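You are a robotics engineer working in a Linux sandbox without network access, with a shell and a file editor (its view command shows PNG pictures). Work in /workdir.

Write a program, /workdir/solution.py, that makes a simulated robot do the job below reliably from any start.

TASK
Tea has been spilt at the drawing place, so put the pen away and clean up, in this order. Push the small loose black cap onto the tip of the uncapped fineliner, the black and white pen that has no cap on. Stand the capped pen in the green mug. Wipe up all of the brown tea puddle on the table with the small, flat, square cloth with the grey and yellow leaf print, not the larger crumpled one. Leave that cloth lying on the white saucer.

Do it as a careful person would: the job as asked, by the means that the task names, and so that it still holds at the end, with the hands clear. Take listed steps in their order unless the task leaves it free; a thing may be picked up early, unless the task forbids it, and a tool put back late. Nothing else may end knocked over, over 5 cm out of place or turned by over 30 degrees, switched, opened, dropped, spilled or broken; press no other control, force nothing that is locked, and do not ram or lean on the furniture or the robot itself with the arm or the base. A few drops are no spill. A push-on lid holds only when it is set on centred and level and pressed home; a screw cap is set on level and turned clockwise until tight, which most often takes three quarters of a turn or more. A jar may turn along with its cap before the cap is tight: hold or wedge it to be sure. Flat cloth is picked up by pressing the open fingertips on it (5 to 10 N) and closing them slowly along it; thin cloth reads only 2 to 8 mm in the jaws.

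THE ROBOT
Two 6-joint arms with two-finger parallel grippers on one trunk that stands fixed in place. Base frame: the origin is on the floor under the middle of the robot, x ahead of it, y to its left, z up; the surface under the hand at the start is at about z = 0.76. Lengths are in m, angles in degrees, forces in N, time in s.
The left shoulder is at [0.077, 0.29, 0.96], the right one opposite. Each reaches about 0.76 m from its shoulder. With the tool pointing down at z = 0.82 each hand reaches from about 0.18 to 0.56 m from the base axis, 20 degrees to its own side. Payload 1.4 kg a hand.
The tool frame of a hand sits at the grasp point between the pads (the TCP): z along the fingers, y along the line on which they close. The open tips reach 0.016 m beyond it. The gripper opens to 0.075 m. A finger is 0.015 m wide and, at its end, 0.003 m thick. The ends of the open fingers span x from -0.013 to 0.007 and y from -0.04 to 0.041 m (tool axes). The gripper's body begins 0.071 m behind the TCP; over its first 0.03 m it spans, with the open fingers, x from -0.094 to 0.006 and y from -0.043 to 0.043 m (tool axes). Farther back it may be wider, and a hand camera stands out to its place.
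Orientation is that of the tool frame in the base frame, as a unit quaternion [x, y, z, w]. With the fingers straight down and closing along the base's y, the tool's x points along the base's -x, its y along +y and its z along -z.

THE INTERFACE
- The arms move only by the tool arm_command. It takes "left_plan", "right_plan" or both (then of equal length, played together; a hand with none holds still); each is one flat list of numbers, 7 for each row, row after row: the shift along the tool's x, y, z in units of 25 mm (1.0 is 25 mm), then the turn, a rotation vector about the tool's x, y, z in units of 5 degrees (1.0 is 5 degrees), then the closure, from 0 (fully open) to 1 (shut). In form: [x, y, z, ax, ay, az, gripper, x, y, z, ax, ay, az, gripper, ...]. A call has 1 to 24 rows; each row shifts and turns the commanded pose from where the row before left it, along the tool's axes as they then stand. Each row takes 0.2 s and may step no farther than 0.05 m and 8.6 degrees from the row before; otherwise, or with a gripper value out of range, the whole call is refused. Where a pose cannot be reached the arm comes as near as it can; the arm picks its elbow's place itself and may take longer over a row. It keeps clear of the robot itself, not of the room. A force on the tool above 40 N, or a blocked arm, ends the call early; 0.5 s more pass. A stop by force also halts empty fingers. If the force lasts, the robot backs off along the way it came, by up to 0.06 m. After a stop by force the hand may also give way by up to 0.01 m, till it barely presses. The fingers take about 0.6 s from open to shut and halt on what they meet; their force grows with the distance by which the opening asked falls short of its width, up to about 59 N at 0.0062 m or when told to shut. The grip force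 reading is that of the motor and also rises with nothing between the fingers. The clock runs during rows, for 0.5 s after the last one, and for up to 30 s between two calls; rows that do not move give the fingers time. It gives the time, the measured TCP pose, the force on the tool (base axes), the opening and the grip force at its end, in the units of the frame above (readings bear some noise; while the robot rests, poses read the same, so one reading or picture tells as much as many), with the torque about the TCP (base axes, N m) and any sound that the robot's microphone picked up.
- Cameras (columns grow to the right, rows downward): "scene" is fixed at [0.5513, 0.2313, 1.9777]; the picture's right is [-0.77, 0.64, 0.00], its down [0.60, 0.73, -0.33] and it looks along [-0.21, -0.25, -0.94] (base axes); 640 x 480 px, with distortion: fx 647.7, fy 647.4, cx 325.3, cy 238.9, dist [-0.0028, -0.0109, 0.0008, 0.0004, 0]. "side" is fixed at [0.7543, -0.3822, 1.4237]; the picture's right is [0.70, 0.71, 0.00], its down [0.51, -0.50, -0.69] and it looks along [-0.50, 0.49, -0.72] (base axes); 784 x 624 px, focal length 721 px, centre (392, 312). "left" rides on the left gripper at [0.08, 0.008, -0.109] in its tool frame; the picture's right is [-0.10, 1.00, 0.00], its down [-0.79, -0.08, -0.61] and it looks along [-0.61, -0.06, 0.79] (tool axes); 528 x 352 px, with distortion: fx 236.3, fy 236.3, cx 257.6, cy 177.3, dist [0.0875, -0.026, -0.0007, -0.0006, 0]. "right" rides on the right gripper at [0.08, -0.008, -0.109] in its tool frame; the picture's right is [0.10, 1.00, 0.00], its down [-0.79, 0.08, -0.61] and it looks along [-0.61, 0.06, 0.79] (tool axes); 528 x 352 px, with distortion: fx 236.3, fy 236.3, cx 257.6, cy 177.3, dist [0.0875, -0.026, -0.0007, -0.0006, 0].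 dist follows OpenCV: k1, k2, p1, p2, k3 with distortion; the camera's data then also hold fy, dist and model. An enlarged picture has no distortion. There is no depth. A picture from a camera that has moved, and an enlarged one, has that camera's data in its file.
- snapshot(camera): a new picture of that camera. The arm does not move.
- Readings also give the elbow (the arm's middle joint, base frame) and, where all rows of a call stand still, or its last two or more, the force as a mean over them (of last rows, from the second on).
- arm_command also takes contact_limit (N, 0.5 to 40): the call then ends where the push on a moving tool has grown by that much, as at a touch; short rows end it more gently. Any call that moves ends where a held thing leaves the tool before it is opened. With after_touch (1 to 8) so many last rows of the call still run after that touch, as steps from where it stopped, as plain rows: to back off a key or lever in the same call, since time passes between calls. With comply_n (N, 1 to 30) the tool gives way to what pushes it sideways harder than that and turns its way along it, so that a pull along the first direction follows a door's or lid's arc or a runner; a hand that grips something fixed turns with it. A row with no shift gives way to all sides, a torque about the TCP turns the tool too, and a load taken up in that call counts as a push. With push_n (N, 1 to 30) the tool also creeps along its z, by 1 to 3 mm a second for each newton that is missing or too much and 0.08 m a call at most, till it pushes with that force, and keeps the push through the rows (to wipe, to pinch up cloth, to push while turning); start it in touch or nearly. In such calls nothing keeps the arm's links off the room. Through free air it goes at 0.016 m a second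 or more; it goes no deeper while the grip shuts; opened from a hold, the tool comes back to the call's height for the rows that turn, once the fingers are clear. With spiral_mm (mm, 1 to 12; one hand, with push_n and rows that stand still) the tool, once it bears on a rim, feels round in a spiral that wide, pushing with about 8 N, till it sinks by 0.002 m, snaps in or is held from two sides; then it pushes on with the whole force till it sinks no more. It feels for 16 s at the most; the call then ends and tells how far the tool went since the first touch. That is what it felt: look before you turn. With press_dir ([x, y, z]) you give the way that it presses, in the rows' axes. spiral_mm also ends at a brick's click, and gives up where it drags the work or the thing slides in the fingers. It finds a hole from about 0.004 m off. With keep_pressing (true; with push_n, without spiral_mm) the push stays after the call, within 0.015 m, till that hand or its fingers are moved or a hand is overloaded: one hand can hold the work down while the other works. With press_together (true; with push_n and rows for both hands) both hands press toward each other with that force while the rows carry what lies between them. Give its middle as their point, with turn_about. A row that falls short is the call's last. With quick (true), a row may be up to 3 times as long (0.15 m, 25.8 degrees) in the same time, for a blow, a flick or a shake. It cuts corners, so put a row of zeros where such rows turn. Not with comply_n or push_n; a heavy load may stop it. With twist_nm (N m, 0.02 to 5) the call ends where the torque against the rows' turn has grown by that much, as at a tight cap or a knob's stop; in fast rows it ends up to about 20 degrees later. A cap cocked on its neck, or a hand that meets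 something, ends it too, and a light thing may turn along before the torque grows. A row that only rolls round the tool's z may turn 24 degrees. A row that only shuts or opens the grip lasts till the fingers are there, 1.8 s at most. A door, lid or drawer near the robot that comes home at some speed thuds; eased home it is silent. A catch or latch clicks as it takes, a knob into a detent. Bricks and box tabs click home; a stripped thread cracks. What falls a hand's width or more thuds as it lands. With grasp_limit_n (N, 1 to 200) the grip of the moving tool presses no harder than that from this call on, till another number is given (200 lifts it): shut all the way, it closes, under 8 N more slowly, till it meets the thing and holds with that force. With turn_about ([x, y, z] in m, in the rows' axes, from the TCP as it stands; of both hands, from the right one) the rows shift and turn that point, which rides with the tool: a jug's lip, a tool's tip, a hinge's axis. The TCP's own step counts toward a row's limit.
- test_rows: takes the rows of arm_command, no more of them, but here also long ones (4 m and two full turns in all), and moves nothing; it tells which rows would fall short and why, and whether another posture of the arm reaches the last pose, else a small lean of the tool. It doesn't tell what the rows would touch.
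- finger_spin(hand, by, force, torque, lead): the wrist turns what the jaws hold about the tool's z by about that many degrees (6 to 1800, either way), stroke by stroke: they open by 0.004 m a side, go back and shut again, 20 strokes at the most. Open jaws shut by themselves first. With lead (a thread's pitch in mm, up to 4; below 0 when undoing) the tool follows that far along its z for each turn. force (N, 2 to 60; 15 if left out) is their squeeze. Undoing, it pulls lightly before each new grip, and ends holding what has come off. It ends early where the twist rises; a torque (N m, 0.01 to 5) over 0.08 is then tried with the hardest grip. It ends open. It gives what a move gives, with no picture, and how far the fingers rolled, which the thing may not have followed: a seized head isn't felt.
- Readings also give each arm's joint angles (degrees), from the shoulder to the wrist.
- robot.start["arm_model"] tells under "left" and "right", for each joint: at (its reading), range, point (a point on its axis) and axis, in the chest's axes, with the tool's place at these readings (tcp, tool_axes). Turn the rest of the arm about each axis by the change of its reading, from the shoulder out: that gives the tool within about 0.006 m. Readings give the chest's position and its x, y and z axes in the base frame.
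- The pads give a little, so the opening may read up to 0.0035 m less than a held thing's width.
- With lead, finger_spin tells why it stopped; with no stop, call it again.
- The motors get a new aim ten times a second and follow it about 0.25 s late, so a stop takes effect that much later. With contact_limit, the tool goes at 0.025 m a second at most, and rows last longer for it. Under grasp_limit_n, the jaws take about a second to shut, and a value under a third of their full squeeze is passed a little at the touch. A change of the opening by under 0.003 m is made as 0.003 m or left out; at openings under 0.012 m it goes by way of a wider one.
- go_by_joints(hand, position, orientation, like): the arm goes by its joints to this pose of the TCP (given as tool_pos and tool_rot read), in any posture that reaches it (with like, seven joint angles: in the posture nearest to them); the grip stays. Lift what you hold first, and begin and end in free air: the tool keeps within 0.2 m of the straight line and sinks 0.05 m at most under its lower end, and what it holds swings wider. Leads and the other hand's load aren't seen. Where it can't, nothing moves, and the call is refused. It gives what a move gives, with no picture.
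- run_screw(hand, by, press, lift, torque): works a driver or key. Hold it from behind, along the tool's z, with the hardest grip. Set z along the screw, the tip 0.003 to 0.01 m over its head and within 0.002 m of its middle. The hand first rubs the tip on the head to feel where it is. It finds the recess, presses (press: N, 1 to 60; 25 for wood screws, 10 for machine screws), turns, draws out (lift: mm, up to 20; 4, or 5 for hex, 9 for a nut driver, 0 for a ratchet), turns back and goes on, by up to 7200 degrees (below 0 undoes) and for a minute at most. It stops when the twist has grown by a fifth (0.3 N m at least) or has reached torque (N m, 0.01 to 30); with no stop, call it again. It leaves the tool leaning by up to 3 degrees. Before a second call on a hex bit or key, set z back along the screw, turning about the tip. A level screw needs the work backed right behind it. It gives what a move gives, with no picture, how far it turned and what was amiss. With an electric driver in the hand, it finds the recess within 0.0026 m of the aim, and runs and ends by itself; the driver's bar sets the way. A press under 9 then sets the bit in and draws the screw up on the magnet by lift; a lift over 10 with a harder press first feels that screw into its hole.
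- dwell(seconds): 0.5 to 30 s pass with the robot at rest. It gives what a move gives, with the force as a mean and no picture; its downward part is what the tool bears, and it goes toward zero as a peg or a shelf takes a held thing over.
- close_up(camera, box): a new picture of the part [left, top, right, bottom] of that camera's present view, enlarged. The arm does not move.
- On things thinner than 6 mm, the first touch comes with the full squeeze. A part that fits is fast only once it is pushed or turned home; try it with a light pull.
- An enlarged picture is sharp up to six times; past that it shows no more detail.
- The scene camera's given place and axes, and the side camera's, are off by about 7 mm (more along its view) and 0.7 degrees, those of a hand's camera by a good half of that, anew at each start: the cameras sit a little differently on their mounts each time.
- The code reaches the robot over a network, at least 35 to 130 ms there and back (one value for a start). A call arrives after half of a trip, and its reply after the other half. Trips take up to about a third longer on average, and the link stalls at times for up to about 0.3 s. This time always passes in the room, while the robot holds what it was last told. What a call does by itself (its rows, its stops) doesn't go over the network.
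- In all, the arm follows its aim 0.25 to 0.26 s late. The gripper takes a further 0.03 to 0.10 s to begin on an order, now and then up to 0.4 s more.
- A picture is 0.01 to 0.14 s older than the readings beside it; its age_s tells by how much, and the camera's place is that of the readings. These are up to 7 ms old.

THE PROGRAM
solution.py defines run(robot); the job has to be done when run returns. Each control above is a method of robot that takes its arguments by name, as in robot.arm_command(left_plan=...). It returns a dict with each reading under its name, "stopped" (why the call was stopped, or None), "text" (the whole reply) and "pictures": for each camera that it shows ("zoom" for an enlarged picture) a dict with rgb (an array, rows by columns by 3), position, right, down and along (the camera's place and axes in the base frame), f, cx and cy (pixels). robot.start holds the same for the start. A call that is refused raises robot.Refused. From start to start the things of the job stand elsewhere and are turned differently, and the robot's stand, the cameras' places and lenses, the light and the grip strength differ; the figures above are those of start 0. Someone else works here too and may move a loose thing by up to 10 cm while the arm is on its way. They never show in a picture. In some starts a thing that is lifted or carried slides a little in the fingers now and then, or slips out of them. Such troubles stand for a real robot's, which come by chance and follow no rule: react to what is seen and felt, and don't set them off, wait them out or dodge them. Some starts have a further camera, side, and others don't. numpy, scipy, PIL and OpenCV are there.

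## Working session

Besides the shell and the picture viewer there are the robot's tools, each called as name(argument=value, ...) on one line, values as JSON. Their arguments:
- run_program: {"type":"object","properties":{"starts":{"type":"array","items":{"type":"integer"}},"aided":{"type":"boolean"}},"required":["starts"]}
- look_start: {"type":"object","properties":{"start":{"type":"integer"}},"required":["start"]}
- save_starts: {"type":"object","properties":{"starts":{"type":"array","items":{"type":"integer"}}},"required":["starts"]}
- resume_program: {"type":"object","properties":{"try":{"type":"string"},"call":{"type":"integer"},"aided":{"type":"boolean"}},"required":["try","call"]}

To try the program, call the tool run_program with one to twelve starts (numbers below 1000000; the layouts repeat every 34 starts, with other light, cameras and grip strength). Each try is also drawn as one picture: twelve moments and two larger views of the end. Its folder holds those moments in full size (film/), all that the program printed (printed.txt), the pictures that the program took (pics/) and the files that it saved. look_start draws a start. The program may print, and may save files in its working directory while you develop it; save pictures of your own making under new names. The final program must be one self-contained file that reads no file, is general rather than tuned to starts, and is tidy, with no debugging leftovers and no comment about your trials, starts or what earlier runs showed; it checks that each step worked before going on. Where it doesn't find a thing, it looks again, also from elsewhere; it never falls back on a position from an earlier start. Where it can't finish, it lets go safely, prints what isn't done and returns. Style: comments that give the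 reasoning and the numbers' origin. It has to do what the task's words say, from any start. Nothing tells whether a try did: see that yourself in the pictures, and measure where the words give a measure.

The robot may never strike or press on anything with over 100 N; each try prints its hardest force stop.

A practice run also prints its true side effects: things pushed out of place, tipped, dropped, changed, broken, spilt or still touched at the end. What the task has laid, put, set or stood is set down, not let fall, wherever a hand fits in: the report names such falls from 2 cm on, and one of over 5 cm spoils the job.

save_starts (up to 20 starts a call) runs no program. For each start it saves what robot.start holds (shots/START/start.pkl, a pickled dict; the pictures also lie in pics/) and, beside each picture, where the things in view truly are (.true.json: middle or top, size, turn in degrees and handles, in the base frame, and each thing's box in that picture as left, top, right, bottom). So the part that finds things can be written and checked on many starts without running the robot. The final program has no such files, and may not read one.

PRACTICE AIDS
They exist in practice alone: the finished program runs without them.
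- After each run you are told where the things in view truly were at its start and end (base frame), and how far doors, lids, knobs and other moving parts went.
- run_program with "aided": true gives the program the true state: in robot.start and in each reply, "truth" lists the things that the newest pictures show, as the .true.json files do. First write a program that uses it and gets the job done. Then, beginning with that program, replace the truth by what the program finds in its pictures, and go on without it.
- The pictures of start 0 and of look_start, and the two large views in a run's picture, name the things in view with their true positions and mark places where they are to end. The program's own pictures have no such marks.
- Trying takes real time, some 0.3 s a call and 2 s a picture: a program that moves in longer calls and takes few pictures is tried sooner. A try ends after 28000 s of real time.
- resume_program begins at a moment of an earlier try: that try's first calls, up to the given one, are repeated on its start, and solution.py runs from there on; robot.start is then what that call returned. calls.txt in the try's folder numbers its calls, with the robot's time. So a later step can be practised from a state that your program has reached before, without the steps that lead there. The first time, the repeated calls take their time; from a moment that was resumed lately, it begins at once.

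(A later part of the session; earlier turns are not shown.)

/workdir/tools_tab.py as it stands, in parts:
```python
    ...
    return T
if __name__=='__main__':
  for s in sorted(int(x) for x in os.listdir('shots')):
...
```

```bash
cd /workdir; mkdir -p v; cat > mont.py <<'E'
import cv2, numpy as np, sys
def mont(files, out, cols=3, scale=1.0, labels=None):
    ims=[]
    for i,f in enumerate(files):
        im=cv2.imread(f) if isinstance(f,str) else f
        if scale!=1: im=cv2.resize(im,None,fx=scale,fy=scale,interpolation=cv2.INTER_AREA if scale<1 else cv2.INTER_CUBIC)
        im=im.copy()
        lab=labels[i] if labels else (f.split('/')[-1] if isinstance(f,str) else str(i))
        cv2.putText(im,str(lab),(4,14),cv2.FONT_HERSHEY_SIMPLEX,0.5,(0,255,255),1)
        ims.append(im)
    H=max(i.shape[0] for i in ims); W=max(i.shape[1] for i in ims)
    rows=(len(ims)+cols-1)//cols
    M=np.zeros((rows*H,cols*W,3),np.uint8)
    for i,im in enumerate(ims):
        M[(i//cols)*H:(i//cols)*H+im.shape[0],(i%cols)*W:(i%cols)*W+im.shape[1]]=im
    cv2.imwrite(out,M)
if __name__=='__main__':
    mont(sys.argv[4:],sys.argv[1],int(sys.argv[2]),float(sys.argv[3]))
E
python3 -c "
from mont import *
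S=list(range(1,10))
mont([f'shots/{s}/pics/000_scene.png' for s in S],'v/a.png',3,0.9,S)
mont([f'shots/{s}/pics/000_side.png' for s in S],'v/b.png',3,0.75,S)
"
python3 - <<'E'
import pickle
for s in range(40):
    d=pickle.load(open(f'/workdir/shots/{s}/start.pkl','rb'))
    P=d['pictures']
    print(s,*[(c,P[c]['position'].round(2).tolist(),P[c]['along'].round(2).tolist(),round(P[c]['f']),P[c]['rgb'].shape[:2]) for c in ('scene','side')], P['left']['f'],P['left']['rgb'].shape[:2])
E
```

```text
0 ('scene', [0.55, 0.23, 1.98], [-0.21, -0.25, -0.94], 648, (480, 640)) ('side', [0.75, -0.38, 1.42], [-0.5, 0.49, -0.72], 721, (624, 784)) 236.3 (352, 528)
1 ('scene', [0.28, 0.19, 1.81], [0.01, -0.27, -0.96], 648, (480, 640)) ('side', [0.81, -0.4, 1.55], [-0.54, 0.36, -0.76], 775, (624, 784)) 236.3 (352, 528)
2 ('scene', [0.51, -0.21, 2.04], [-0.12, 0.19, -0.97], 648, (480, 640)) ('side', [0.88, -0.02, 1.46], [-0.71, 0.02, -0.71], 830, (624, 784)) 236.3 (352, 528)
3 ('scene', [0.43, -0.21, 1.71], [-0.02, 0.19, -0.98], 490, (480, 640)) ('side', [0.89, 0.15, 1.45], [-0.64, -0.29, -0.71], 781, (624, 784)) 236.3 (352, 528)
4 ('scene', [0.39, -0.16, 2.07], [-0.03, 0.11, -0.99], 648, (480, 640)) ('side', [1.1, -0.42, 1.67], [-0.65, 0.32, -0.69], 857, (624, 784)) 236.3 (352, 528)
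5 ('scene', [0.32, 0.43, 2.15], [-0.02, -0.37, -0.93], 648, (480, 640)) ('side', [1.09, -0.02, 1.93], [-0.6, -0.02, -0.8], 857, (624, 784)) 236.3 (352, 528)
6 ('scene', [0.48, -0.01, 1.69], [-0.23, 0.07, -0.97], 588, (480, 640)) ('side', [1.06, -0.4, 1.66], [-0.63, 0.35, -0.69], 857, (624, 784)) 236.3 (352, 528)
7 ('scene', [0.63, 0.06, 1.8], [-0.29, -0.18, -0.94], 648, (480, 640)) ('side', [0.28, 0.62, 1.63], [0.05, -0.72, -0.7], 857, (624, 784)) 236.3 (352, 528)
8 ('scene', [0.49, -0.19, 1.69], [-0.15, 0.21, -0.97], 534, (480, 640)) ('side', [1.01, 0.12, 1.38], [-0.78, -0.18, -0.6], 857, (624, 784)) 236.3 (352, 528)
9 ('scene', [0.41, -0.08, 1.8], [-0.07, 0.13, -0.99], 443, (480, 640)) ('side', [0.96, -0.11, 1.54], [-0.67, 0.06, -0.74], 847, (624, 784)) 236.3 (352, 528)
10 ('scene', [0.28, 0.13, 1.8], [0.07, -0.2, -0.98], 610, (480, 640)) ('side', [0.92, -0.15, 1.59], [-0.61, 0.12, -0.78], 813, (624, 784)) 236.3 (352, 528)
11 ('scene', [0.59, 0.01, 1.68], [-0.34, -0.18, -0.92], 623, (480, 640)) ('side', [0.64, -0.59, 1.46], [-0.37, 0.56, -0.74], 680, (624, 784)) 236.3 (352, 528)
12 ('scene', [0.61, -0.23, 1.99], [-0.27, 0.21, -0.94], 648, (480, 640)) ('side', [0.88, 0.32, 1.8], [-0.54, -0.3, -0.79], 857, (624, 784)) 236.3 (352, 528)
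13 ('scene', [0.53, -0.19, 1.65], [-0.23, 0.25, -0.94], 536, (480, 640)) ('side', [1.24, -0.33, 2.09], [-0.59, 0.21, -0.78], 857, (624, 784)) 236.3 (352, 528)
14 ('scene', [0.6, 0.17, 2.0], [-0.28, -0.19, -0.94], 648, (480, 640)) ('side', [1.02, 0.74, 2.03], [-0.48, -0.48, -0.74], 857, (624, 784)) 236.3 (352, 528)
15 ('scene', [0.11, -0.06, 2.08], [0.12, 0.02, -0.99], 648, (480, 640)) ('side', [0.73, -0.27, 1.54], [-0.53, 0.27, -0.8], 676, (624, 784)) 236.3 (352, 528)
16 ('scene', [0.48, 0.03, 1.69], [-0.13, -0.12, -0.99], 572, (480, 640)) ('side', [1.33, -0.02, 1.48], [-0.85, 0.0, -0.52], 857, (624, 784)) 236.3 (352, 528)
17 ('scene', [0.48, 0.2, 1.83], [-0.11, -0.31, -0.94], 648, (480, 640)) ('side', [1.0, -0.11, 1.58], [-0.68, -0.02, -0.73], 857, (624, 784)) 236.3 (352, 528)
18 ('scene', [0.5, 0.12, 1.67], [-0.15, -0.21, -0.97], 575, (480, 640)) ('side', [0.85, -0.39, 1.38], [-0.57, 0.46, -0.68], 751, (624, 784)) 236.3 (352, 528)
19 ('scene', [0.34, 0.11, 1.8], [-0.02, -0.18, -0.98], 648, (480, 640)) ('side', [0.54, 0.76, 1.91], [-0.18, -0.62, -0.77], 857, (624, 784)) 236.3 (352, 528)
20 ('scene', [0.46, 0.03, 1.71], [-0.09, -0.07, -0.99], 520, (480, 640)) ('side', [1.0, 0.13, 1.33], [-0.81, -0.18, -0.56], 857, (624, 784)) 236.3 (352, 528)
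21 ('scene', [0.48, 0.12, 1.68], [-0.18, -0.19, -0.97], 554, (480, 640)) ('side', [0.73, -0.37, 1.44], [-0.49, 0.47, -0.74], 734, (624, 784)) 236.3 (352, 528)
22 ('scene', [0.54, 0.24, 2.04], [-0.15, -0.24, -0.96], 648, (480, 640)) ('side', [0.88, -0.43, 1.42], [-0.61, 0.4, -0.68], 716, (624, 784)) 236.3 (352, 528)
23 ('scene', [0.6, 0.25, 1.74], [-0.24, -0.36, -0.9], 648, (480, 640)) ('side', [0.95, -0.38, 1.41], [-0.66, 0.37, -0.66], 744, (624, 784)) 236.3 (352, 528)
24 ('scene', [0.35, 0.36, 1.79], [-0.05, -0.43, -0.9], 648, (480, 640)) ('side', [0.74, 0.71, 1.4], [-0.41, -0.75, -0.52], 857, (624, 784)) 236.3 (352, 528)
25 ('scene', [0.68, 0.08, 2.03], [-0.32, -0.16, -0.94], 648, (480, 640)) ('side', [-0.03, -1.04, 1.5], [0.31, 0.81, -0.5], 857, (624, 784)) 236.3 (352, 528)
26 ('scene', [0.01, 0.17, 1.72], [0.41, -0.25, -0.88], 648, (480, 640)) ('side', [0.62, -0.32, 1.62], [-0.35, 0.33, -0.88], 750, (624, 784)) 236.3 (352, 528)
27 ('scene', [0.31, -0.16, 1.73], [-0.05, 0.15, -0.99], 474, (480, 640)) ('side', [0.75, 0.5, 1.32], [-0.52, -0.63, -0.57], 755, (624, 784)) 236.3 (352, 528)
28 ('scene', [0.38, -0.02, 1.82], [-0.05, 0.07, -1.0], 457, (480, 640)) ('side', [1.05, -0.25, 1.4], [-0.75, 0.27, -0.6], 819, (624, 784)) 236.3 (352, 528)
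29 ('scene', [0.24, 0.26, 1.78], [0.11, -0.4, -0.91], 580, (480, 640)) ('side', [0.83, 0.44, 1.56], [-0.47, -0.54, -0.7], 857, (624, 784)) 236.3 (352, 528)
30 ('scene', [0.45, -0.4, 1.97], [-0.09, 0.34, -0.93], 648, (480, 640)) ('side', [0.82, -0.77, 1.6], [-0.42, 0.64, -0.64], 857, (624, 784)) 236.3 (352, 528)
31 ('scene', [0.46, 0.17, 2.05], [-0.13, -0.19, -0.97], 648, (480, 640)) ('side', [0.99, 0.02, 1.32], [-0.84, -0.1, -0.53], 857, (624, 784)) 236.3 (352, 528)
32 ('scene', [0.39, -0.28, 2.05], [-0.09, 0.18, -0.98], 648, (480, 640)) ('side', [0.75, -0.47, 1.44], [-0.5, 0.47, -0.72], 712, (624, 784)) 236.3 (352, 528)
33 ('scene', [0.39, -0.12, 1.68], [-0.08, 0.17, -0.98], 545, (480, 640)) ('side', [0.86, 0.49, 1.75], [-0.46, -0.46, -0.76], 857, (624, 784)) 236.3 (352, 528)
34 ('scene', [0.64, -0.2, 1.97], [-0.28, 0.16, -0.95], 648, (480, 640)) ('side', [0.37, -0.69, 1.31], [-0.13, 0.82, -0.56], 812, (624, 784)) 236.3 (352, 528)
35 ('scene', [0.55, -0.31, 2.11], [-0.17, 0.22, -0.96], 648, (480, 640)) ('side', [1.14, 0.34, 1.79], [-0.64, -0.34, -0.69], 857, (624, 784)) 236.3 (352, 528)
36 ('scene', [0.49, -0.22, 1.67], [-0.19, 0.23, -0.95], 513, (480, 640)) ('side', [0.73, 0.36, 1.46], [-0.52, -0.44, -0.73], 747, (624, 784)) 236.3 (352, 528)
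37 ('scene', [0.23, 0.03, 1.8], [0.16, 0.03, -0.99], 528, (480, 640)) ('side', [0.76, -0.45, 1.56], [-0.45, 0.38, -0.81], 690, (624, 784)) 236.3 (352, 528)
38 ('scene', [0.49, 0.27, 1.79], [-0.16, -0.34, -0.93], 648, (480, 640)) ('side', [1.02, -0.54, 1.74], [-0.56, 0.41, -0.72], 857, (624, 784)) 236.3 (352, 528)
39 ('scene', [0.24, 0.15, 1.82], [0.04, -0.1, -0.99], 379, (480, 640)) ('side', [0.95, 0.03, 1.57], [-0.68, -0.11, -0.72], 857, (624, 784)) 236.3 (352, 528)
```

View /workdir/v/a.png

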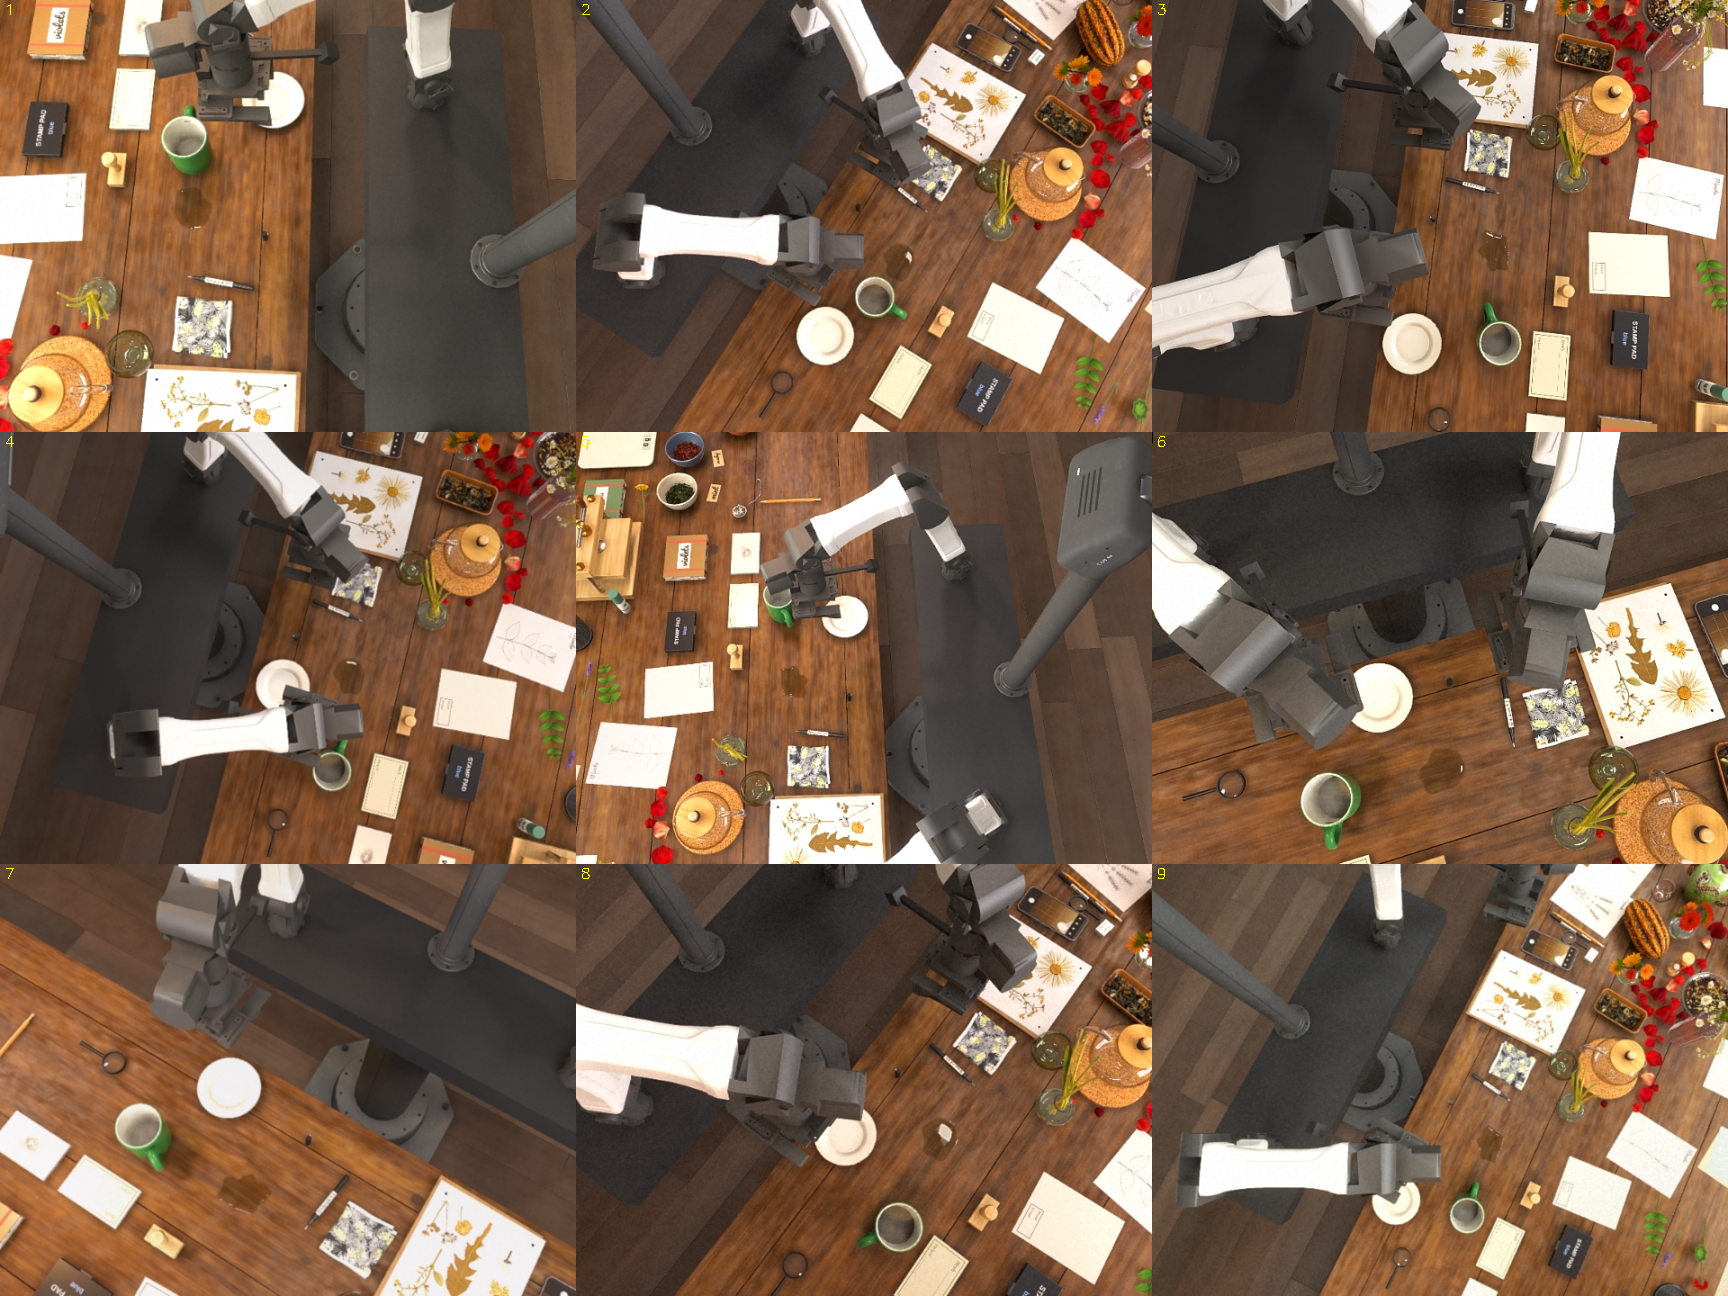

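View /workdir/v/b.png

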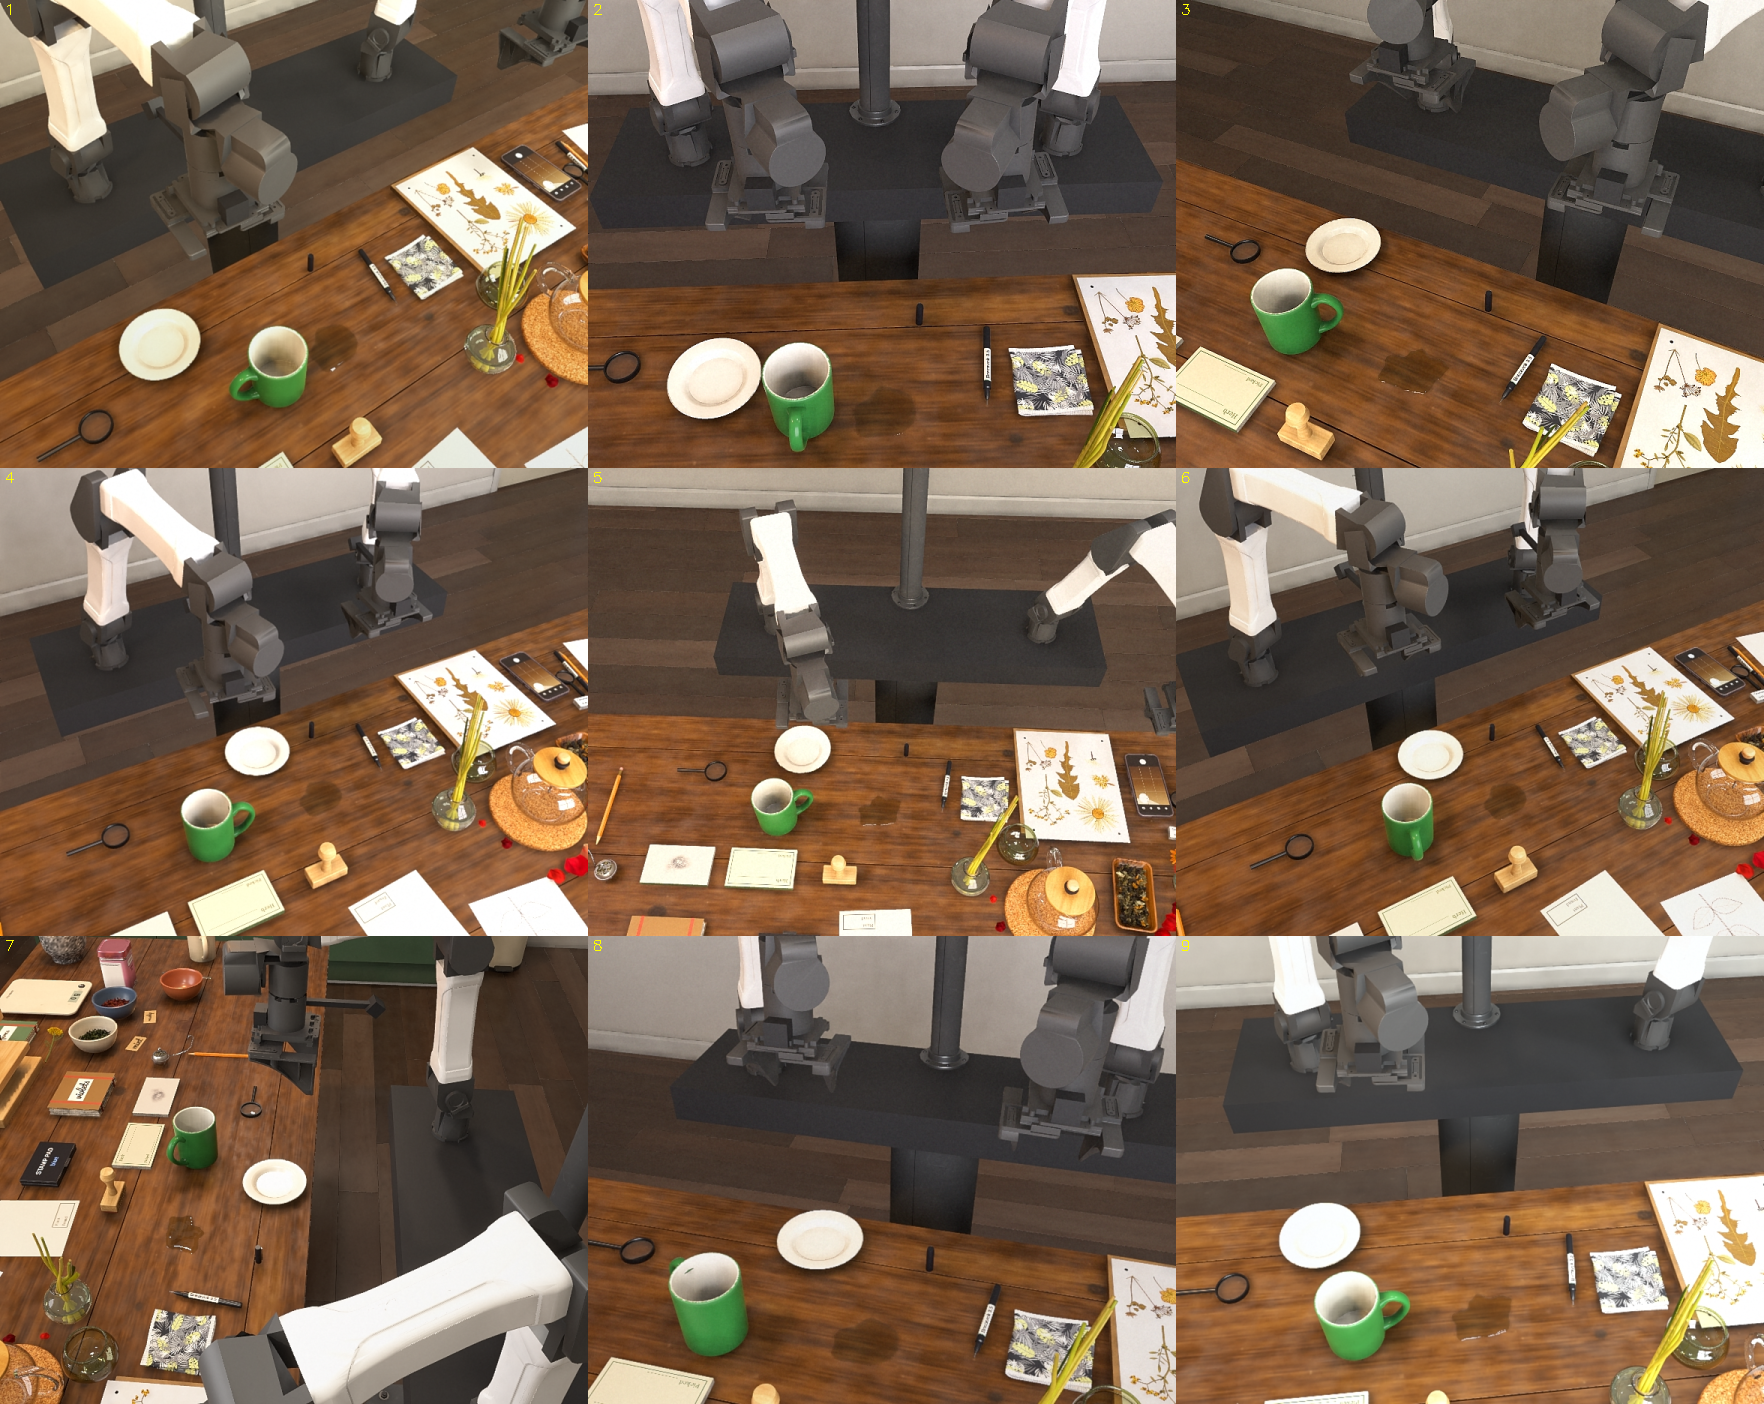

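```bash
cd /workdir; cat > solution.py <<'E'
import numpy as np
def proj(p,X):
    d=np.array(X)-p['position']
    z=d@p['along']
    return np.array([p['cx']+p['f']*(d@p['right'])/z, p['cy']+p['f']*(d@p['down'])/z])
def run(robot):
    s=robot.start
    T={t['name']:t for t in s['truth'] if 'centre' in t} if isinstance(s['truth'],list) else s['truth']
    print(s['truth'])
    for cam in ('side','scene'):
        p=s['pictures'][cam]
        H,W=p['rgb'].shape[:2]
        for n in ('pen cap','0.5 mm fineliner pen','leaf print cloth'):
            u,v=proj(p,T[n]['centre'])
            w,h=W/12,H/12
            r=robot.close_up(camera=cam,box=[int(u-w),int(v-h),int(u+w),int(v+h)])
            print(r['text'])
            print({k:(v if k!='rgb' else v.shape) for k,v in r['pictures']['zoom'].items()})
    r=robot.snapshot(camera='left'); print(r['text'], r.keys())
    r=robot.close_up(camera='left',box=[100,80,300,214]); print(r['text'])
    r=robot.arm_command(left_plan=[0,0,0,0,0,0,1]*3); print(r['text'], r.keys(), r['pictures'].keys())
    r=robot.test_rows(left_plan=[-20,0,0,0,0,0,1]); print(r)
    r=robot.dwell(seconds=1); print(r['text'])
    print([m for m in dir(robot)])
E
```

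```text
(no output)
```

run_program(starts=[0], aided=true)

```text
start 0: the program ran to its end; ended at 4 s after 11 calls; force stops 0; side effects: none; picture: runs/003_start0/film.png
truly, at the start (base frame, m): 0.5 mm fineliner pen middle [0.416, 0.084, 0.765], turned -99.0 degrees; mug top [0.477, -0.18, 0.767], turned -2.0 degrees; leaf print cloth middle [0.442, 0.163, 0.763], its own corners [[0.397, 0.215, 0.762], [0.392, 0.205, 0.766], [0.488, 0.206, 0.766], [0.493, 0.204, 0.762]], 55% lying open; saucer middle [0.321, -0.177, 0.769], turned -165.0 degrees; mug middle [0.495, -0.181, 0.807], turned -2.0 degrees; pen cap middle [0.339, 0.0, 0.779], turned -90.0 degrees; pressed cranesbill middle [0.343, 0.276, 0.773], turned -90.0 degrees; pressed rock rose middle [0.323, 0.306, 0.773], turned -90.0 degrees; pressed flowering sprig middle [0.443, 0.288, 0.773], turned -90.0 degrees; pressed dandelion leaf middle [0.371, 0.335, 0.773], turned -90.0 degrees; magnifying glass middle [0.4, -0.429, 0.764], turned -90.0 degrees; flower press board middle [0.396, 0.331, 0.766], turned -91.0 degrees; blotting board middle [0.404, 0.338, 0.772], turned -90.0 degrees; round glass cup middle [0.557, 0.214, 0.794], turned -48.0 degrees; pressed seed head middle [0.344, 0.395, 0.773], turned -90.0 degrees; lemongrass bunch middle [0.592, 0.149, 0.875], turned -90.0 degrees
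truly, at the end (base frame, m): 0.5 mm fineliner pen middle [0.416, 0.084, 0.765], turned -99.0 degrees; mug top [0.477, -0.18, 0.767], turned -2.0 degrees; leaf print cloth middle [0.442, 0.163, 0.763], its own corners [[0.397, 0.215, 0.762], [0.392, 0.205, 0.766], [0.488, 0.206, 0.766], [0.493, 0.204, 0.762]], 55% lying open; saucer middle [0.321, -0.177, 0.769], turned -165.0 degrees; mug middle [0.495, -0.181, 0.807], turned -2.0 degrees; pen cap middle [0.339, 0.0, 0.779], turned -90.0 degrees; pressed cranesbill middle [0.343, 0.276, 0.773], turned -90.0 degrees; pressed rock rose middle [0.323, 0.306, 0.773], turned -90.0 degrees; pressed flowering sprig middle [0.443, 0.288, 0.773], turned -90.0 degrees; pressed dandelion leaf middle [0.371, 0.335, 0.773], turned -90.0 degrees; magnifying glass middle [0.4, -0.429, 0.764], turned -90.0 degrees; flower press board middle [0.396, 0.331, 0.766], turned -91.0 degrees; blotting board middle [0.404, 0.338, 0.772], turned -90.0 degrees; round glass cup middle [0.557, 0.214, 0.794], turned -48.0 degrees; pressed seed head middle [0.344, 0.395, 0.773], turned -90.0 degrees; lemongrass bunch middle [0.592, 0.149, 0.875], turned -90.0 degrees
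': -90.0, 'tilt': 0, 'foot_top_z': [0.772, 0.774]}, {'name': 'pressed flowering sprig', 'centre': [0.443, 0.288, 0.773], 'size': [0.084, 0.119, 0.001], 'yaw': -90.0, 'tilt': 0, 'foot_top_z': [0.772, 0.774]}, {'name': 'pressed dandelion leaf', 'centre': [0.371, 0.335, 0.773], 'size': [0.048, 0.145, 0.001], 'yaw': -90.0, 'tilt': 0, 'foot_top_z': [0.772, 0.773]}, {'name': 'magnifying glass', 'centre': [0.4, -0.429, 0.764], 'size': [0.104, 0.046, 0.008], 'yaw': -90.0, 'tilt': 0, 'foot_top_z': [0.76, 0.768]}, {'name': 'flower press board', 'centre': [0.396, 0.331, 0.766], 'size': [0.2, 0.252, 0.011], 'yaw': -91.0, 'tilt': 0, 'foot_top_z': [0.76, 0.771]}, {'name': 'blotting board', 'centre': [0.404, 0.338, 0.772], 'size': [0.201, 0.254, 0.001], 'yaw': -90.0, 'tilt': 0, 'foot_top_z': [0.771, 0.772]}, {'name': 'round glass cup', 'centre': [0.557, 0.214, 0.794], 'size': [0.08, 0.08, 0.068], 'yaw': -48.0, 'tilt': 0, 'foot_top_z': [0.76, 0.828]}, {'name': 'pressed seed head', 'centre': [0.344, 0.395, 0.773], 'size': [0.04, 0.04, 0.001], 'yaw': -90.0, 'tilt': 0, 'foot_top_z': [0.772, 0.774]}, {'name': 'lemongrass bunch', 'centre': [0.592, 0.149, 0.875], 'size': [0.075, 0.081, 0.224], 'yaw': -90.0, 'tilt': 1, 'foot_top_z': [0.763, 0.988]}], 'pictures': {}}
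time: 4.3
left_tool_pos: [0.3074, 0.1325, 0.9584]
left_tool_rot: [0.001, 1.0, 0.001, 0.004]
left_force: [0.4, -0.1, -0.3]
left_mean force: [-0.02, -0.03, 0.02]
left_wrist_torque: [-0.04, -0.02, 0.02]
left_opening: 0.0
left_finger_force: 44.8
left_joint angles: [30.0, 13.8, 0.0, 93.9, 72.0, 90.3, 29.9]
left_elbow: [0.132, 0.2579, 1.2159]
right_tool_pos: [0.3296, -0.215, 0.9582]
right_tool_rot: [0.0, 1.0, -0.004, -0.005]
right_force: [-0.7, -1.2, 0.4]
right_mean force: [-0.28, -0.17, -0.18]
right_wrist_torque: [0.03, 0.0, 0.0]
right_opening: 0.075
right_finger_force: 0.0
right_joint angles: [15.3, 12.4, 0.0, 95.9, 72.4, 90.4, 15.3]
right_elbow: [0.134, -0.2799, 1.218]
chest position: [-0.0001, -0.0, 0.9599]
chest axes: [[1.0, 0.0, 0.0], [0.0, 1.0, 0.0], [0.0, 0.0, 1.0]]
['Refused', '__class__', '__delattr__', '__dict__', '__dir__', '__doc__', '__eq__', '__firstlineno__', '__format__', '__ge__', '__getattr__', '__getattribute__', '__getstate__', '__gt__', '__hash__', '__init__', '__init_subclass__', '__le__', '__lt__', '__module__', '__ne__', '__new__', '__reduce__', '__reduce_ex__', '__repr__', '__setattr__', '__sizeof__', '__static_attributes__', '__str__', '__subclasshook__', '__weakref__', '_answer', '_n', 'start']
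```

```bash
cd /workdir; ls -R runs/003_start0; cat runs/003_start0/calls.txt; cut -c1-400 runs/003_start0/printed.txt | grep -v -E "^(right|left)_(force|wrist|elbow|joint|finger)|chest" | head -90
```

```text
runs/003_start0:
calls.txt
film
film.png
pics
printed.txt
solution.py

runs/003_start0/film:
00_0s.png
01_0s.png
02_0s.png
03_0s.png
04_0s.png
05_0s.png
06_4s.png
07_4s.png
08_4s.png
09_4s.png
10_4s.png
11_4s.png

runs/003_start0/pics:
000_left.json
000_left.png
000_right.json
000_right.png
000_scene.json
000_scene.png
000_side.json
000_side.png
001_zoom.json
001_zoom.png
002_zoom.json
002_zoom.png
003_zoom.json
003_zoom.png
004_zoom.json
004_zoom.png
005_zoom.json
005_zoom.png
006_zoom.json
006_zoom.png
007_left.json
007_left.png
008_zoom.json
008_zoom.png
1 0.1 s close_up
2 0.2 s close_up
3 0.3 s close_up
4 0.5 s close_up
5 0.6 s close_up
6 0.7 s close_up
7 0.8 s snapshot
8 0.9 s close_up
9 2.6 s arm_command
10 2.7 s test_rows
11 4.3 s dwell
[{'name': '0.5 mm fineliner pen', 'centre': [0.416, 0.084, 0.765], 'size': [0.01, 0.01, 0.12], 'yaw': -99.0, 'tilt': 90, 'foot_top_z': [0.76, 0.77]}, {'name': 'mug', 'top': [0.477, -0.18, 0.767], 'size': [0.051, 0.051], 'yaw': -2.0}, {'name': 'leaf print cloth', 'centre': [0.442, 0.163, 0.763], 'corners': [[0.493, 0.204, 0.762], [0.397, 0.215, 0.762], [0.394, 0.117, 0.767], [0.49, 0.113, 0.768]], 
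6.00 times; it has an f, cx and cy of its own
{'position': array([ 0.7543, -0.3822,  1.4237]), 'right': array([0.6993, 0.7148, 0.    ]), 'down': array([ 0.5141, -0.503 , -0.6947]), 'along': array([-0.4966,  0.4858, -0.7193]), 'f': 4323.9, 'cx': 482.0, 'cy': 102.0, 'age_s': 0.11, 'rgb': (624, 784, 3)}
5.98 times; it has an f, cx and cy of its own
{'position': array([ 0.7543, -0.3822,  1.4237]), 'right': array([0.6993, 0.7148, 0.    ]), 'down': array([ 0.5141, -0.503 , -0.6947]), 'along': array([-0.4966,  0.4858, -0.7193]), 'f': 4312.9, 'cx': -83.8, 'cy': 72.6, 'age_s': 0.097, 'rgb': (624, 784, 3)}
5.98 times; it has an f, cx and cy of its own
{'position': array([ 0.7543, -0.3822,  1.4237]), 'right': array([0.6993, 0.7148, 0.    ]), 'down': array([ 0.5141, -0.503 , -0.6947]), 'along': array([-0.4966,  0.4858, -0.7193]), 'f': 4312.9, 'cx': -430.9, 'cy': 198.3, 'age_s': 0.083, 'rgb': (624, 784, 3)}
5.98 times; it has an f, cx and cy of its own
{'position': array([0.5513, 0.2313, 1.9777]), 'right': array([-0.7702,  0.6378,  0.    ]), 'down': array([ 0.6026,  0.7277, -0.3276]), 'along': array([-0.2089, -0.2523, -0.9448]), 'f': 3874.9, 'cx': 270.8, 'cy': -60.0, 'age_s': 0.082, 'rgb': (480, 640, 3)}
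5.98 times; it has an f, cx and cy of its own
{'position': array([0.5513, 0.2313, 1.9777]), 'right': array([-0.7702,  0.6378,  0.    ]), 'down': array([ 0.6026,  0.7277, -0.3276]), 'along': array([-0.2089, -0.2523, -0.9448]), 'f': 3874.9, 'cx': 288.9, 'cy': -424.8, 'age_s': 0.069, 'rgb': (480, 640, 3)}
6.00 times; it has an f, cx and cy of its own
{'position': array([0.5513, 0.2313, 1.9777]), 'right': array([-0.7702,  0.6378,  0.    ]), 'down': array([ 0.6026,  0.7277, -0.3276]), 'along': array([-0.2089, -0.2523, -0.9448]), 'f': 3885.8, 'cx': 189.7, 'cy': -678.7, 'age_s': 0.075, 'rgb': (480, 640, 3)}
taken dict_keys(['stopped', 'text', 'taken', 'truth', 'pictures'])
2.68 times; it has an f, cx and cy of its own
time: 2.6
left_tool_pos: [0.3074, 0.1325, 0.9584]
left_tool_rot: [0.001, 1.0, 0.001, 0.004]
left_mean force: [-0.12, -0.1, -0.12]
left_opening: 0.0
right_tool_pos: [0.3296, -0.215, 0.9582]
right_tool_rot: [0.0, 1.0, -0.004, -0.005]
right_mean force: [-0.15, 0.12, 0.01]
right_opening: 0.075
left joints allow a turn about the tool's z of: [150.0, -90.0]
{'stopped': None, 'text': 'left hand would fall short: row 1 (row 1: joint 4 at its end (1 is at the shoulder); short by 0.369 m and 0.0 degrees; no clear posture reaches the last pose from here)', 'left hand would fall short': 'row 1 (row 1: joint 4 at its end (1 is at the shoulder); short by 0.369 m and 0.0 degrees; no clear posture reaches the last pose from here)', 'truth': [{'name': '0.5 mm f
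time: 4.3
left_tool_pos: [0.3074, 0.1325, 0.9584]
left_tool_rot: [0.001, 1.0, 0.001, 0.004]
left_mean force: [-0.02, -0.03, 0.02]
left_opening: 0.0
right_tool_pos: [0.3296, -0.215, 0.9582]
right_tool_rot: [0.0, 1.0, -0.004, -0.005]
right_mean force: [-0.28, -0.17, -0.18]
right_opening: 0.075
['Refused', '__class__', '__delattr__', '__dict__', '__dir__', '__doc__', '__eq__', '__firstlineno__', '__format__', '__ge__', '__getattr__', '__getattribute__', '__getstate__', '__gt__', '__hash__', '__init__', '__init_subclass__', '__le__', '__lt__', '__module__', '__ne__', '__new__', '__reduce__', '__reduce_ex__', '__repr__', '__setattr__', '__sizeof__', '__static_attributes__', '__str__', '__s
```

```bash
cd /workdir; python3 mont.py v/a.png 3 0.8 runs/003_start0/pics/00[1-6]_zoom.png runs/003_start0/pics/007_left.png runs/003_start0/pics/008_zoom.png
```

```text
(no output)
```

View /workdir/v/a.png

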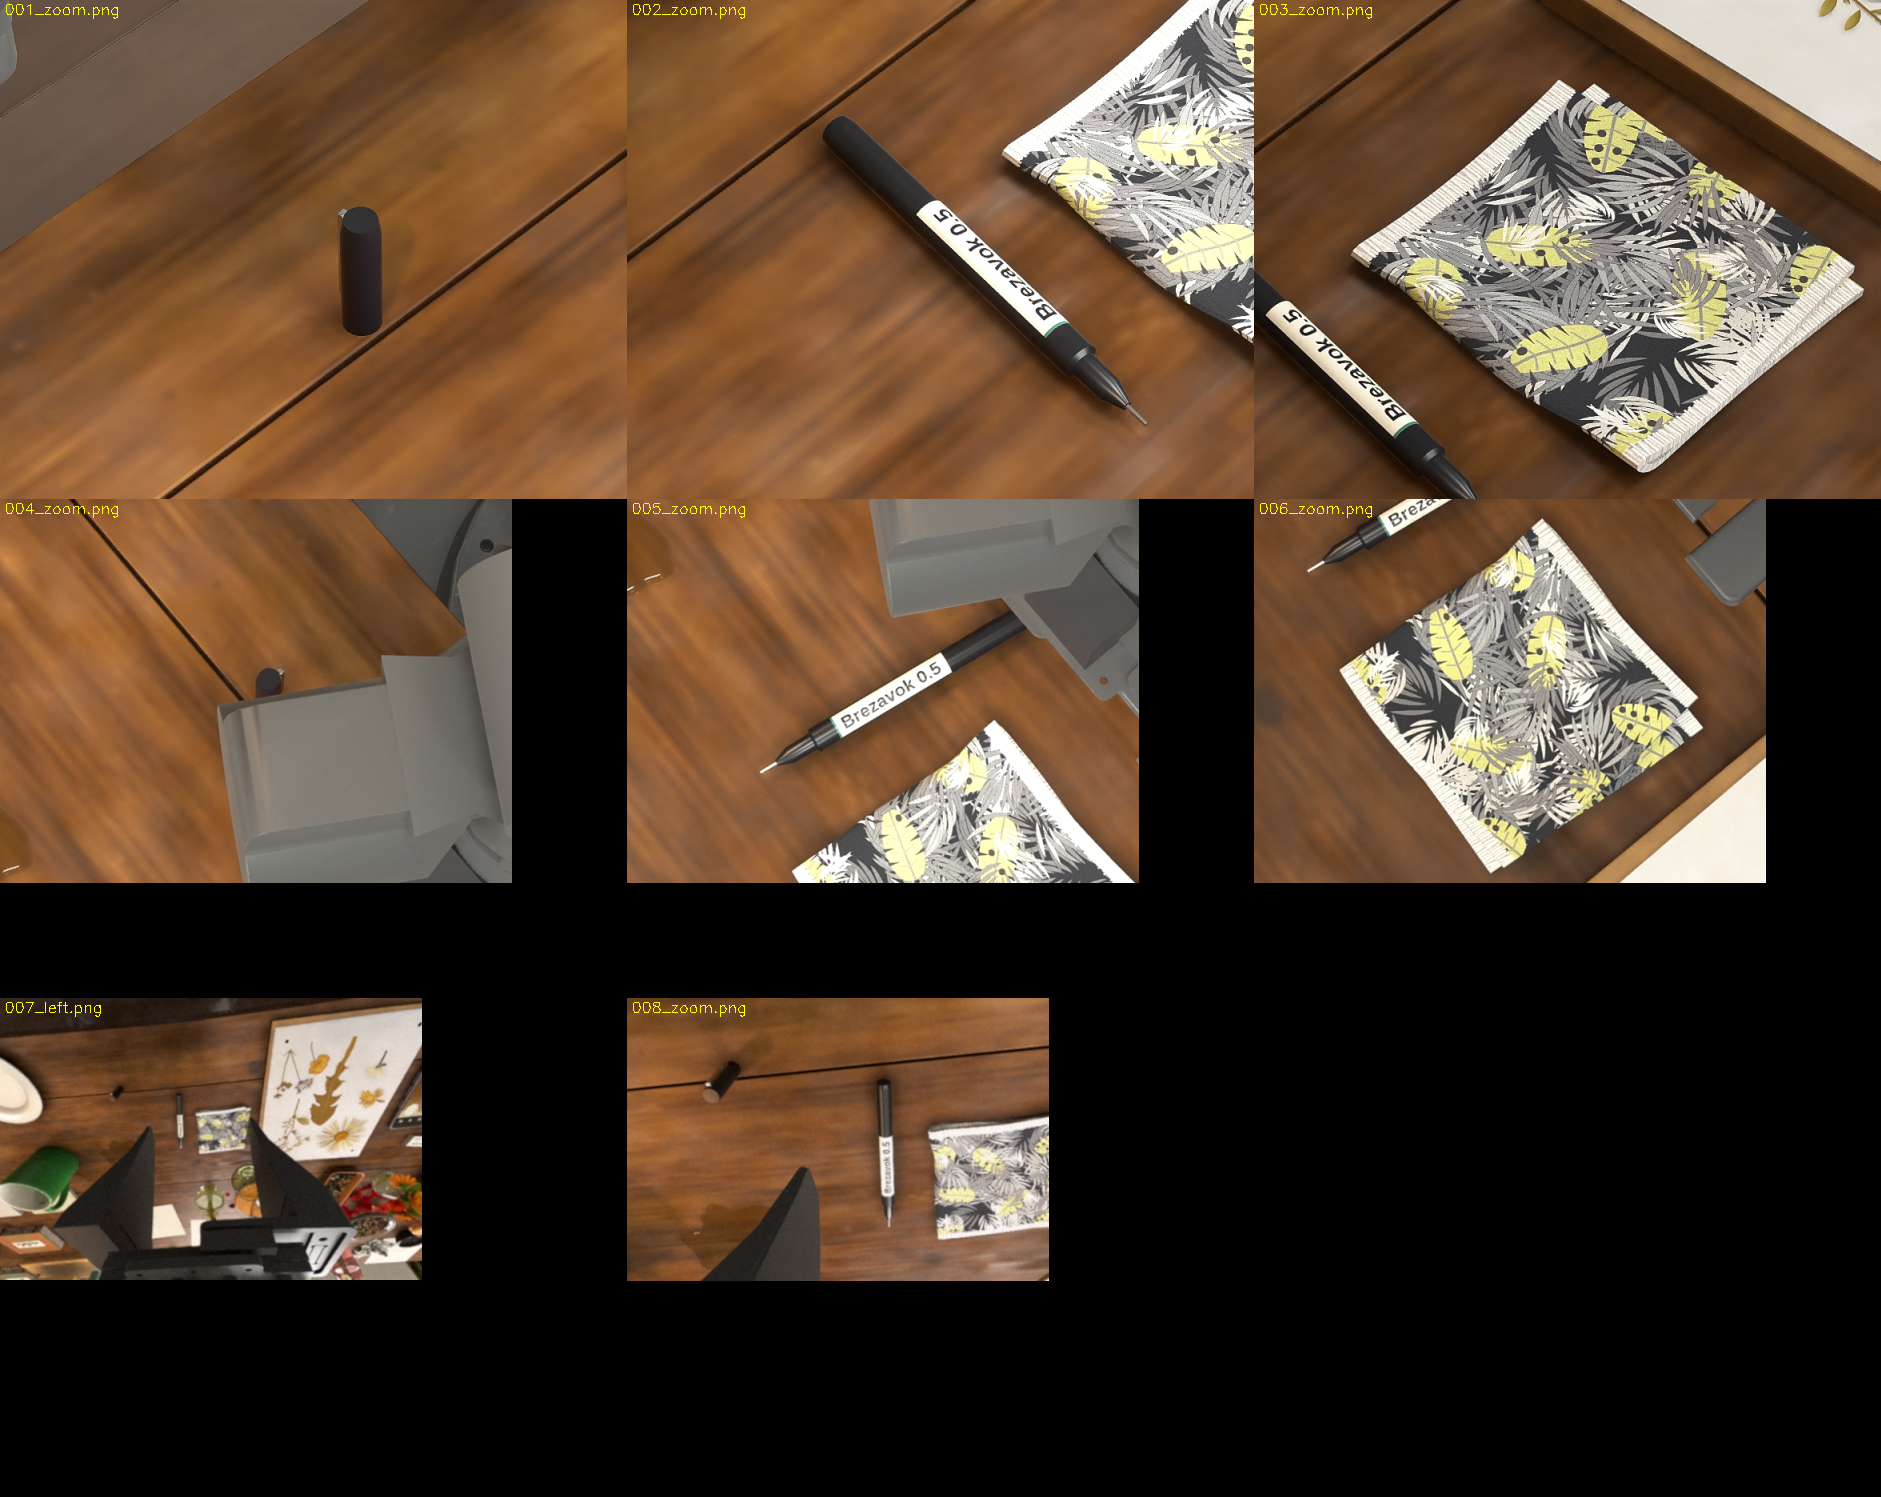

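```bash
cd /workdir; cat > kin.py <<'E'
import numpy as np, pickle
from scipy.spatial.transform import Rotation as Rot
from scipy.optimize import least_squares
J=[0,1,3,4,5,6]
class Arm:
    def __init__(s,m,chest):
        s.at=np.radians(m['at'])[J]; s.rng=np.radians(m['range'])[J]
        s.pt=np.array(m['point'])[J]+chest; s.ax=np.array(m['axis'])[J]; s.ax/=np.linalg.norm(s.ax,axis=1)[:,None]
        s.tcp=np.array(m['tcp'])+chest; s.R=Rot.from_matrix(np.array(m['tool_axes']).T).as_matrix()
    def fk(s,q,full=False):
        R=np.eye(3);t=np.zeros(3);P=[];A=[]
        for i in range(6):
            P.append(R@s.pt[i]+t);A.append(R@s.ax[i])
            Ri=Rot.from_rotvec(s.ax[i]*(q[i]-s.at[i])).as_matrix()
            t=R@(s.pt[i]-Ri@s.pt[i])+t; R=R@Ri
        if full: return R@s.tcp+t,R@s.R,np.array(P),np.array(A)
        return R@s.tcp+t,R@s.R
    def ik(s,p,R,q0=None):
        q=np.array(s.at if q0 is None else q0,float)
        for it in range(60):
            pp,RR,P,A=s.fk(q,True)
            e=np.r_[p-pp,0.2*Rot.from_matrix(R@RR.T).as_rotvec()]
            if np.linalg.norm(e)<1e-5:break
            Jm=np.vstack([np.cross(A,pp-P).T,0.2*A.T])
            dq=Jm.T@np.linalg.solve(Jm@Jm.T+1e-5*np.eye(6),e)
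            dq*=min(1,0.4/np.abs(dq).max())
            q=np.clip(q+dq,s.rng[:,0],s.rng[:,1])
        return q,np.linalg.norm(e)
def load(s=0):
    d=pickle.load(open(f'/workdir/shots/{s}/start.pkl','rb'))
    return {h:Arm(d['arm_model'][h],np.array(d['chest position'])) for h in ('left','right')}
def down(yaw,tilt=0,tdir=None):
    R=Rot.from_euler('z',yaw,degrees=True).as_matrix()@np.diag([-1.,1,-1])
    if tdir is None: tdir=yaw
    a=np.radians(tdir); ax=np.array([np.sin(a),-np.cos(a),0])
    return Rot.from_rotvec(ax*np.radians(tilt)).as_matrix()@R
if __name__=='__main__':
    A=load()
    a=A['right']
    for z in (0.776,0.8,0.85,0.9,0.95,1.0):
        out=[]
        for tilt in (-20,-10,0,10,20,30,45,60,90):
            ok=[]
            q=None
            for r in np.arange(0.1,0.8,0.01):
                q1,e=a.ik(np.array([0.06+r,-0.3,z]),down(0,tilt))
                if e<1e-3: ok.append(r)
            out.append(f'{tilt}:{min(ok):.2f}-{max(ok):.2f}' if ok else f'{tilt}:none')
        print(z,out)
E
python3 kin.py
```

```text
0.776 ['-20:0.10-0.40', '-10:0.10-0.44', '0:0.10-0.49', '10:0.10-0.53', '20:0.13-0.57', '30:0.18-0.61', '45:0.25-0.67', '60:0.30-0.72', '90:0.58-0.75']
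0.8 ['-20:0.10-0.39', '-10:0.10-0.44', '0:0.10-0.48', '10:0.10-0.52', '20:0.10-0.57', '30:0.15-0.61', '45:0.24-0.67', '60:0.30-0.72', '90:0.56-0.76']
0.85 ['-20:0.10-0.37', '-10:0.10-0.42', '0:0.10-0.47', '10:0.10-0.51', '20:0.10-0.56', '30:0.10-0.60', '45:0.14-0.66', '60:0.28-0.72', '90:0.53-0.77']
0.9 ['-20:0.10-0.33', '-10:0.10-0.39', '0:0.10-0.45', '10:0.10-0.50', '20:0.10-0.54', '30:0.10-0.59', '45:0.11-0.65', '60:0.18-0.71', '90:0.47-0.77']
0.95 ['-20:0.10-0.26', '-10:0.10-0.34', '0:0.10-0.41', '10:0.10-0.47', '20:0.10-0.52', '30:0.10-0.57', '45:0.10-0.63', '60:0.16-0.70', '90:0.34-0.77']
1.0 ['-20:none', '-10:0.15-0.22', '0:0.10-0.35', '10:0.10-0.43', '20:0.10-0.49', '30:0.10-0.54', '45:0.10-0.61', '60:0.11-0.68', '90:0.24-0.77']
```

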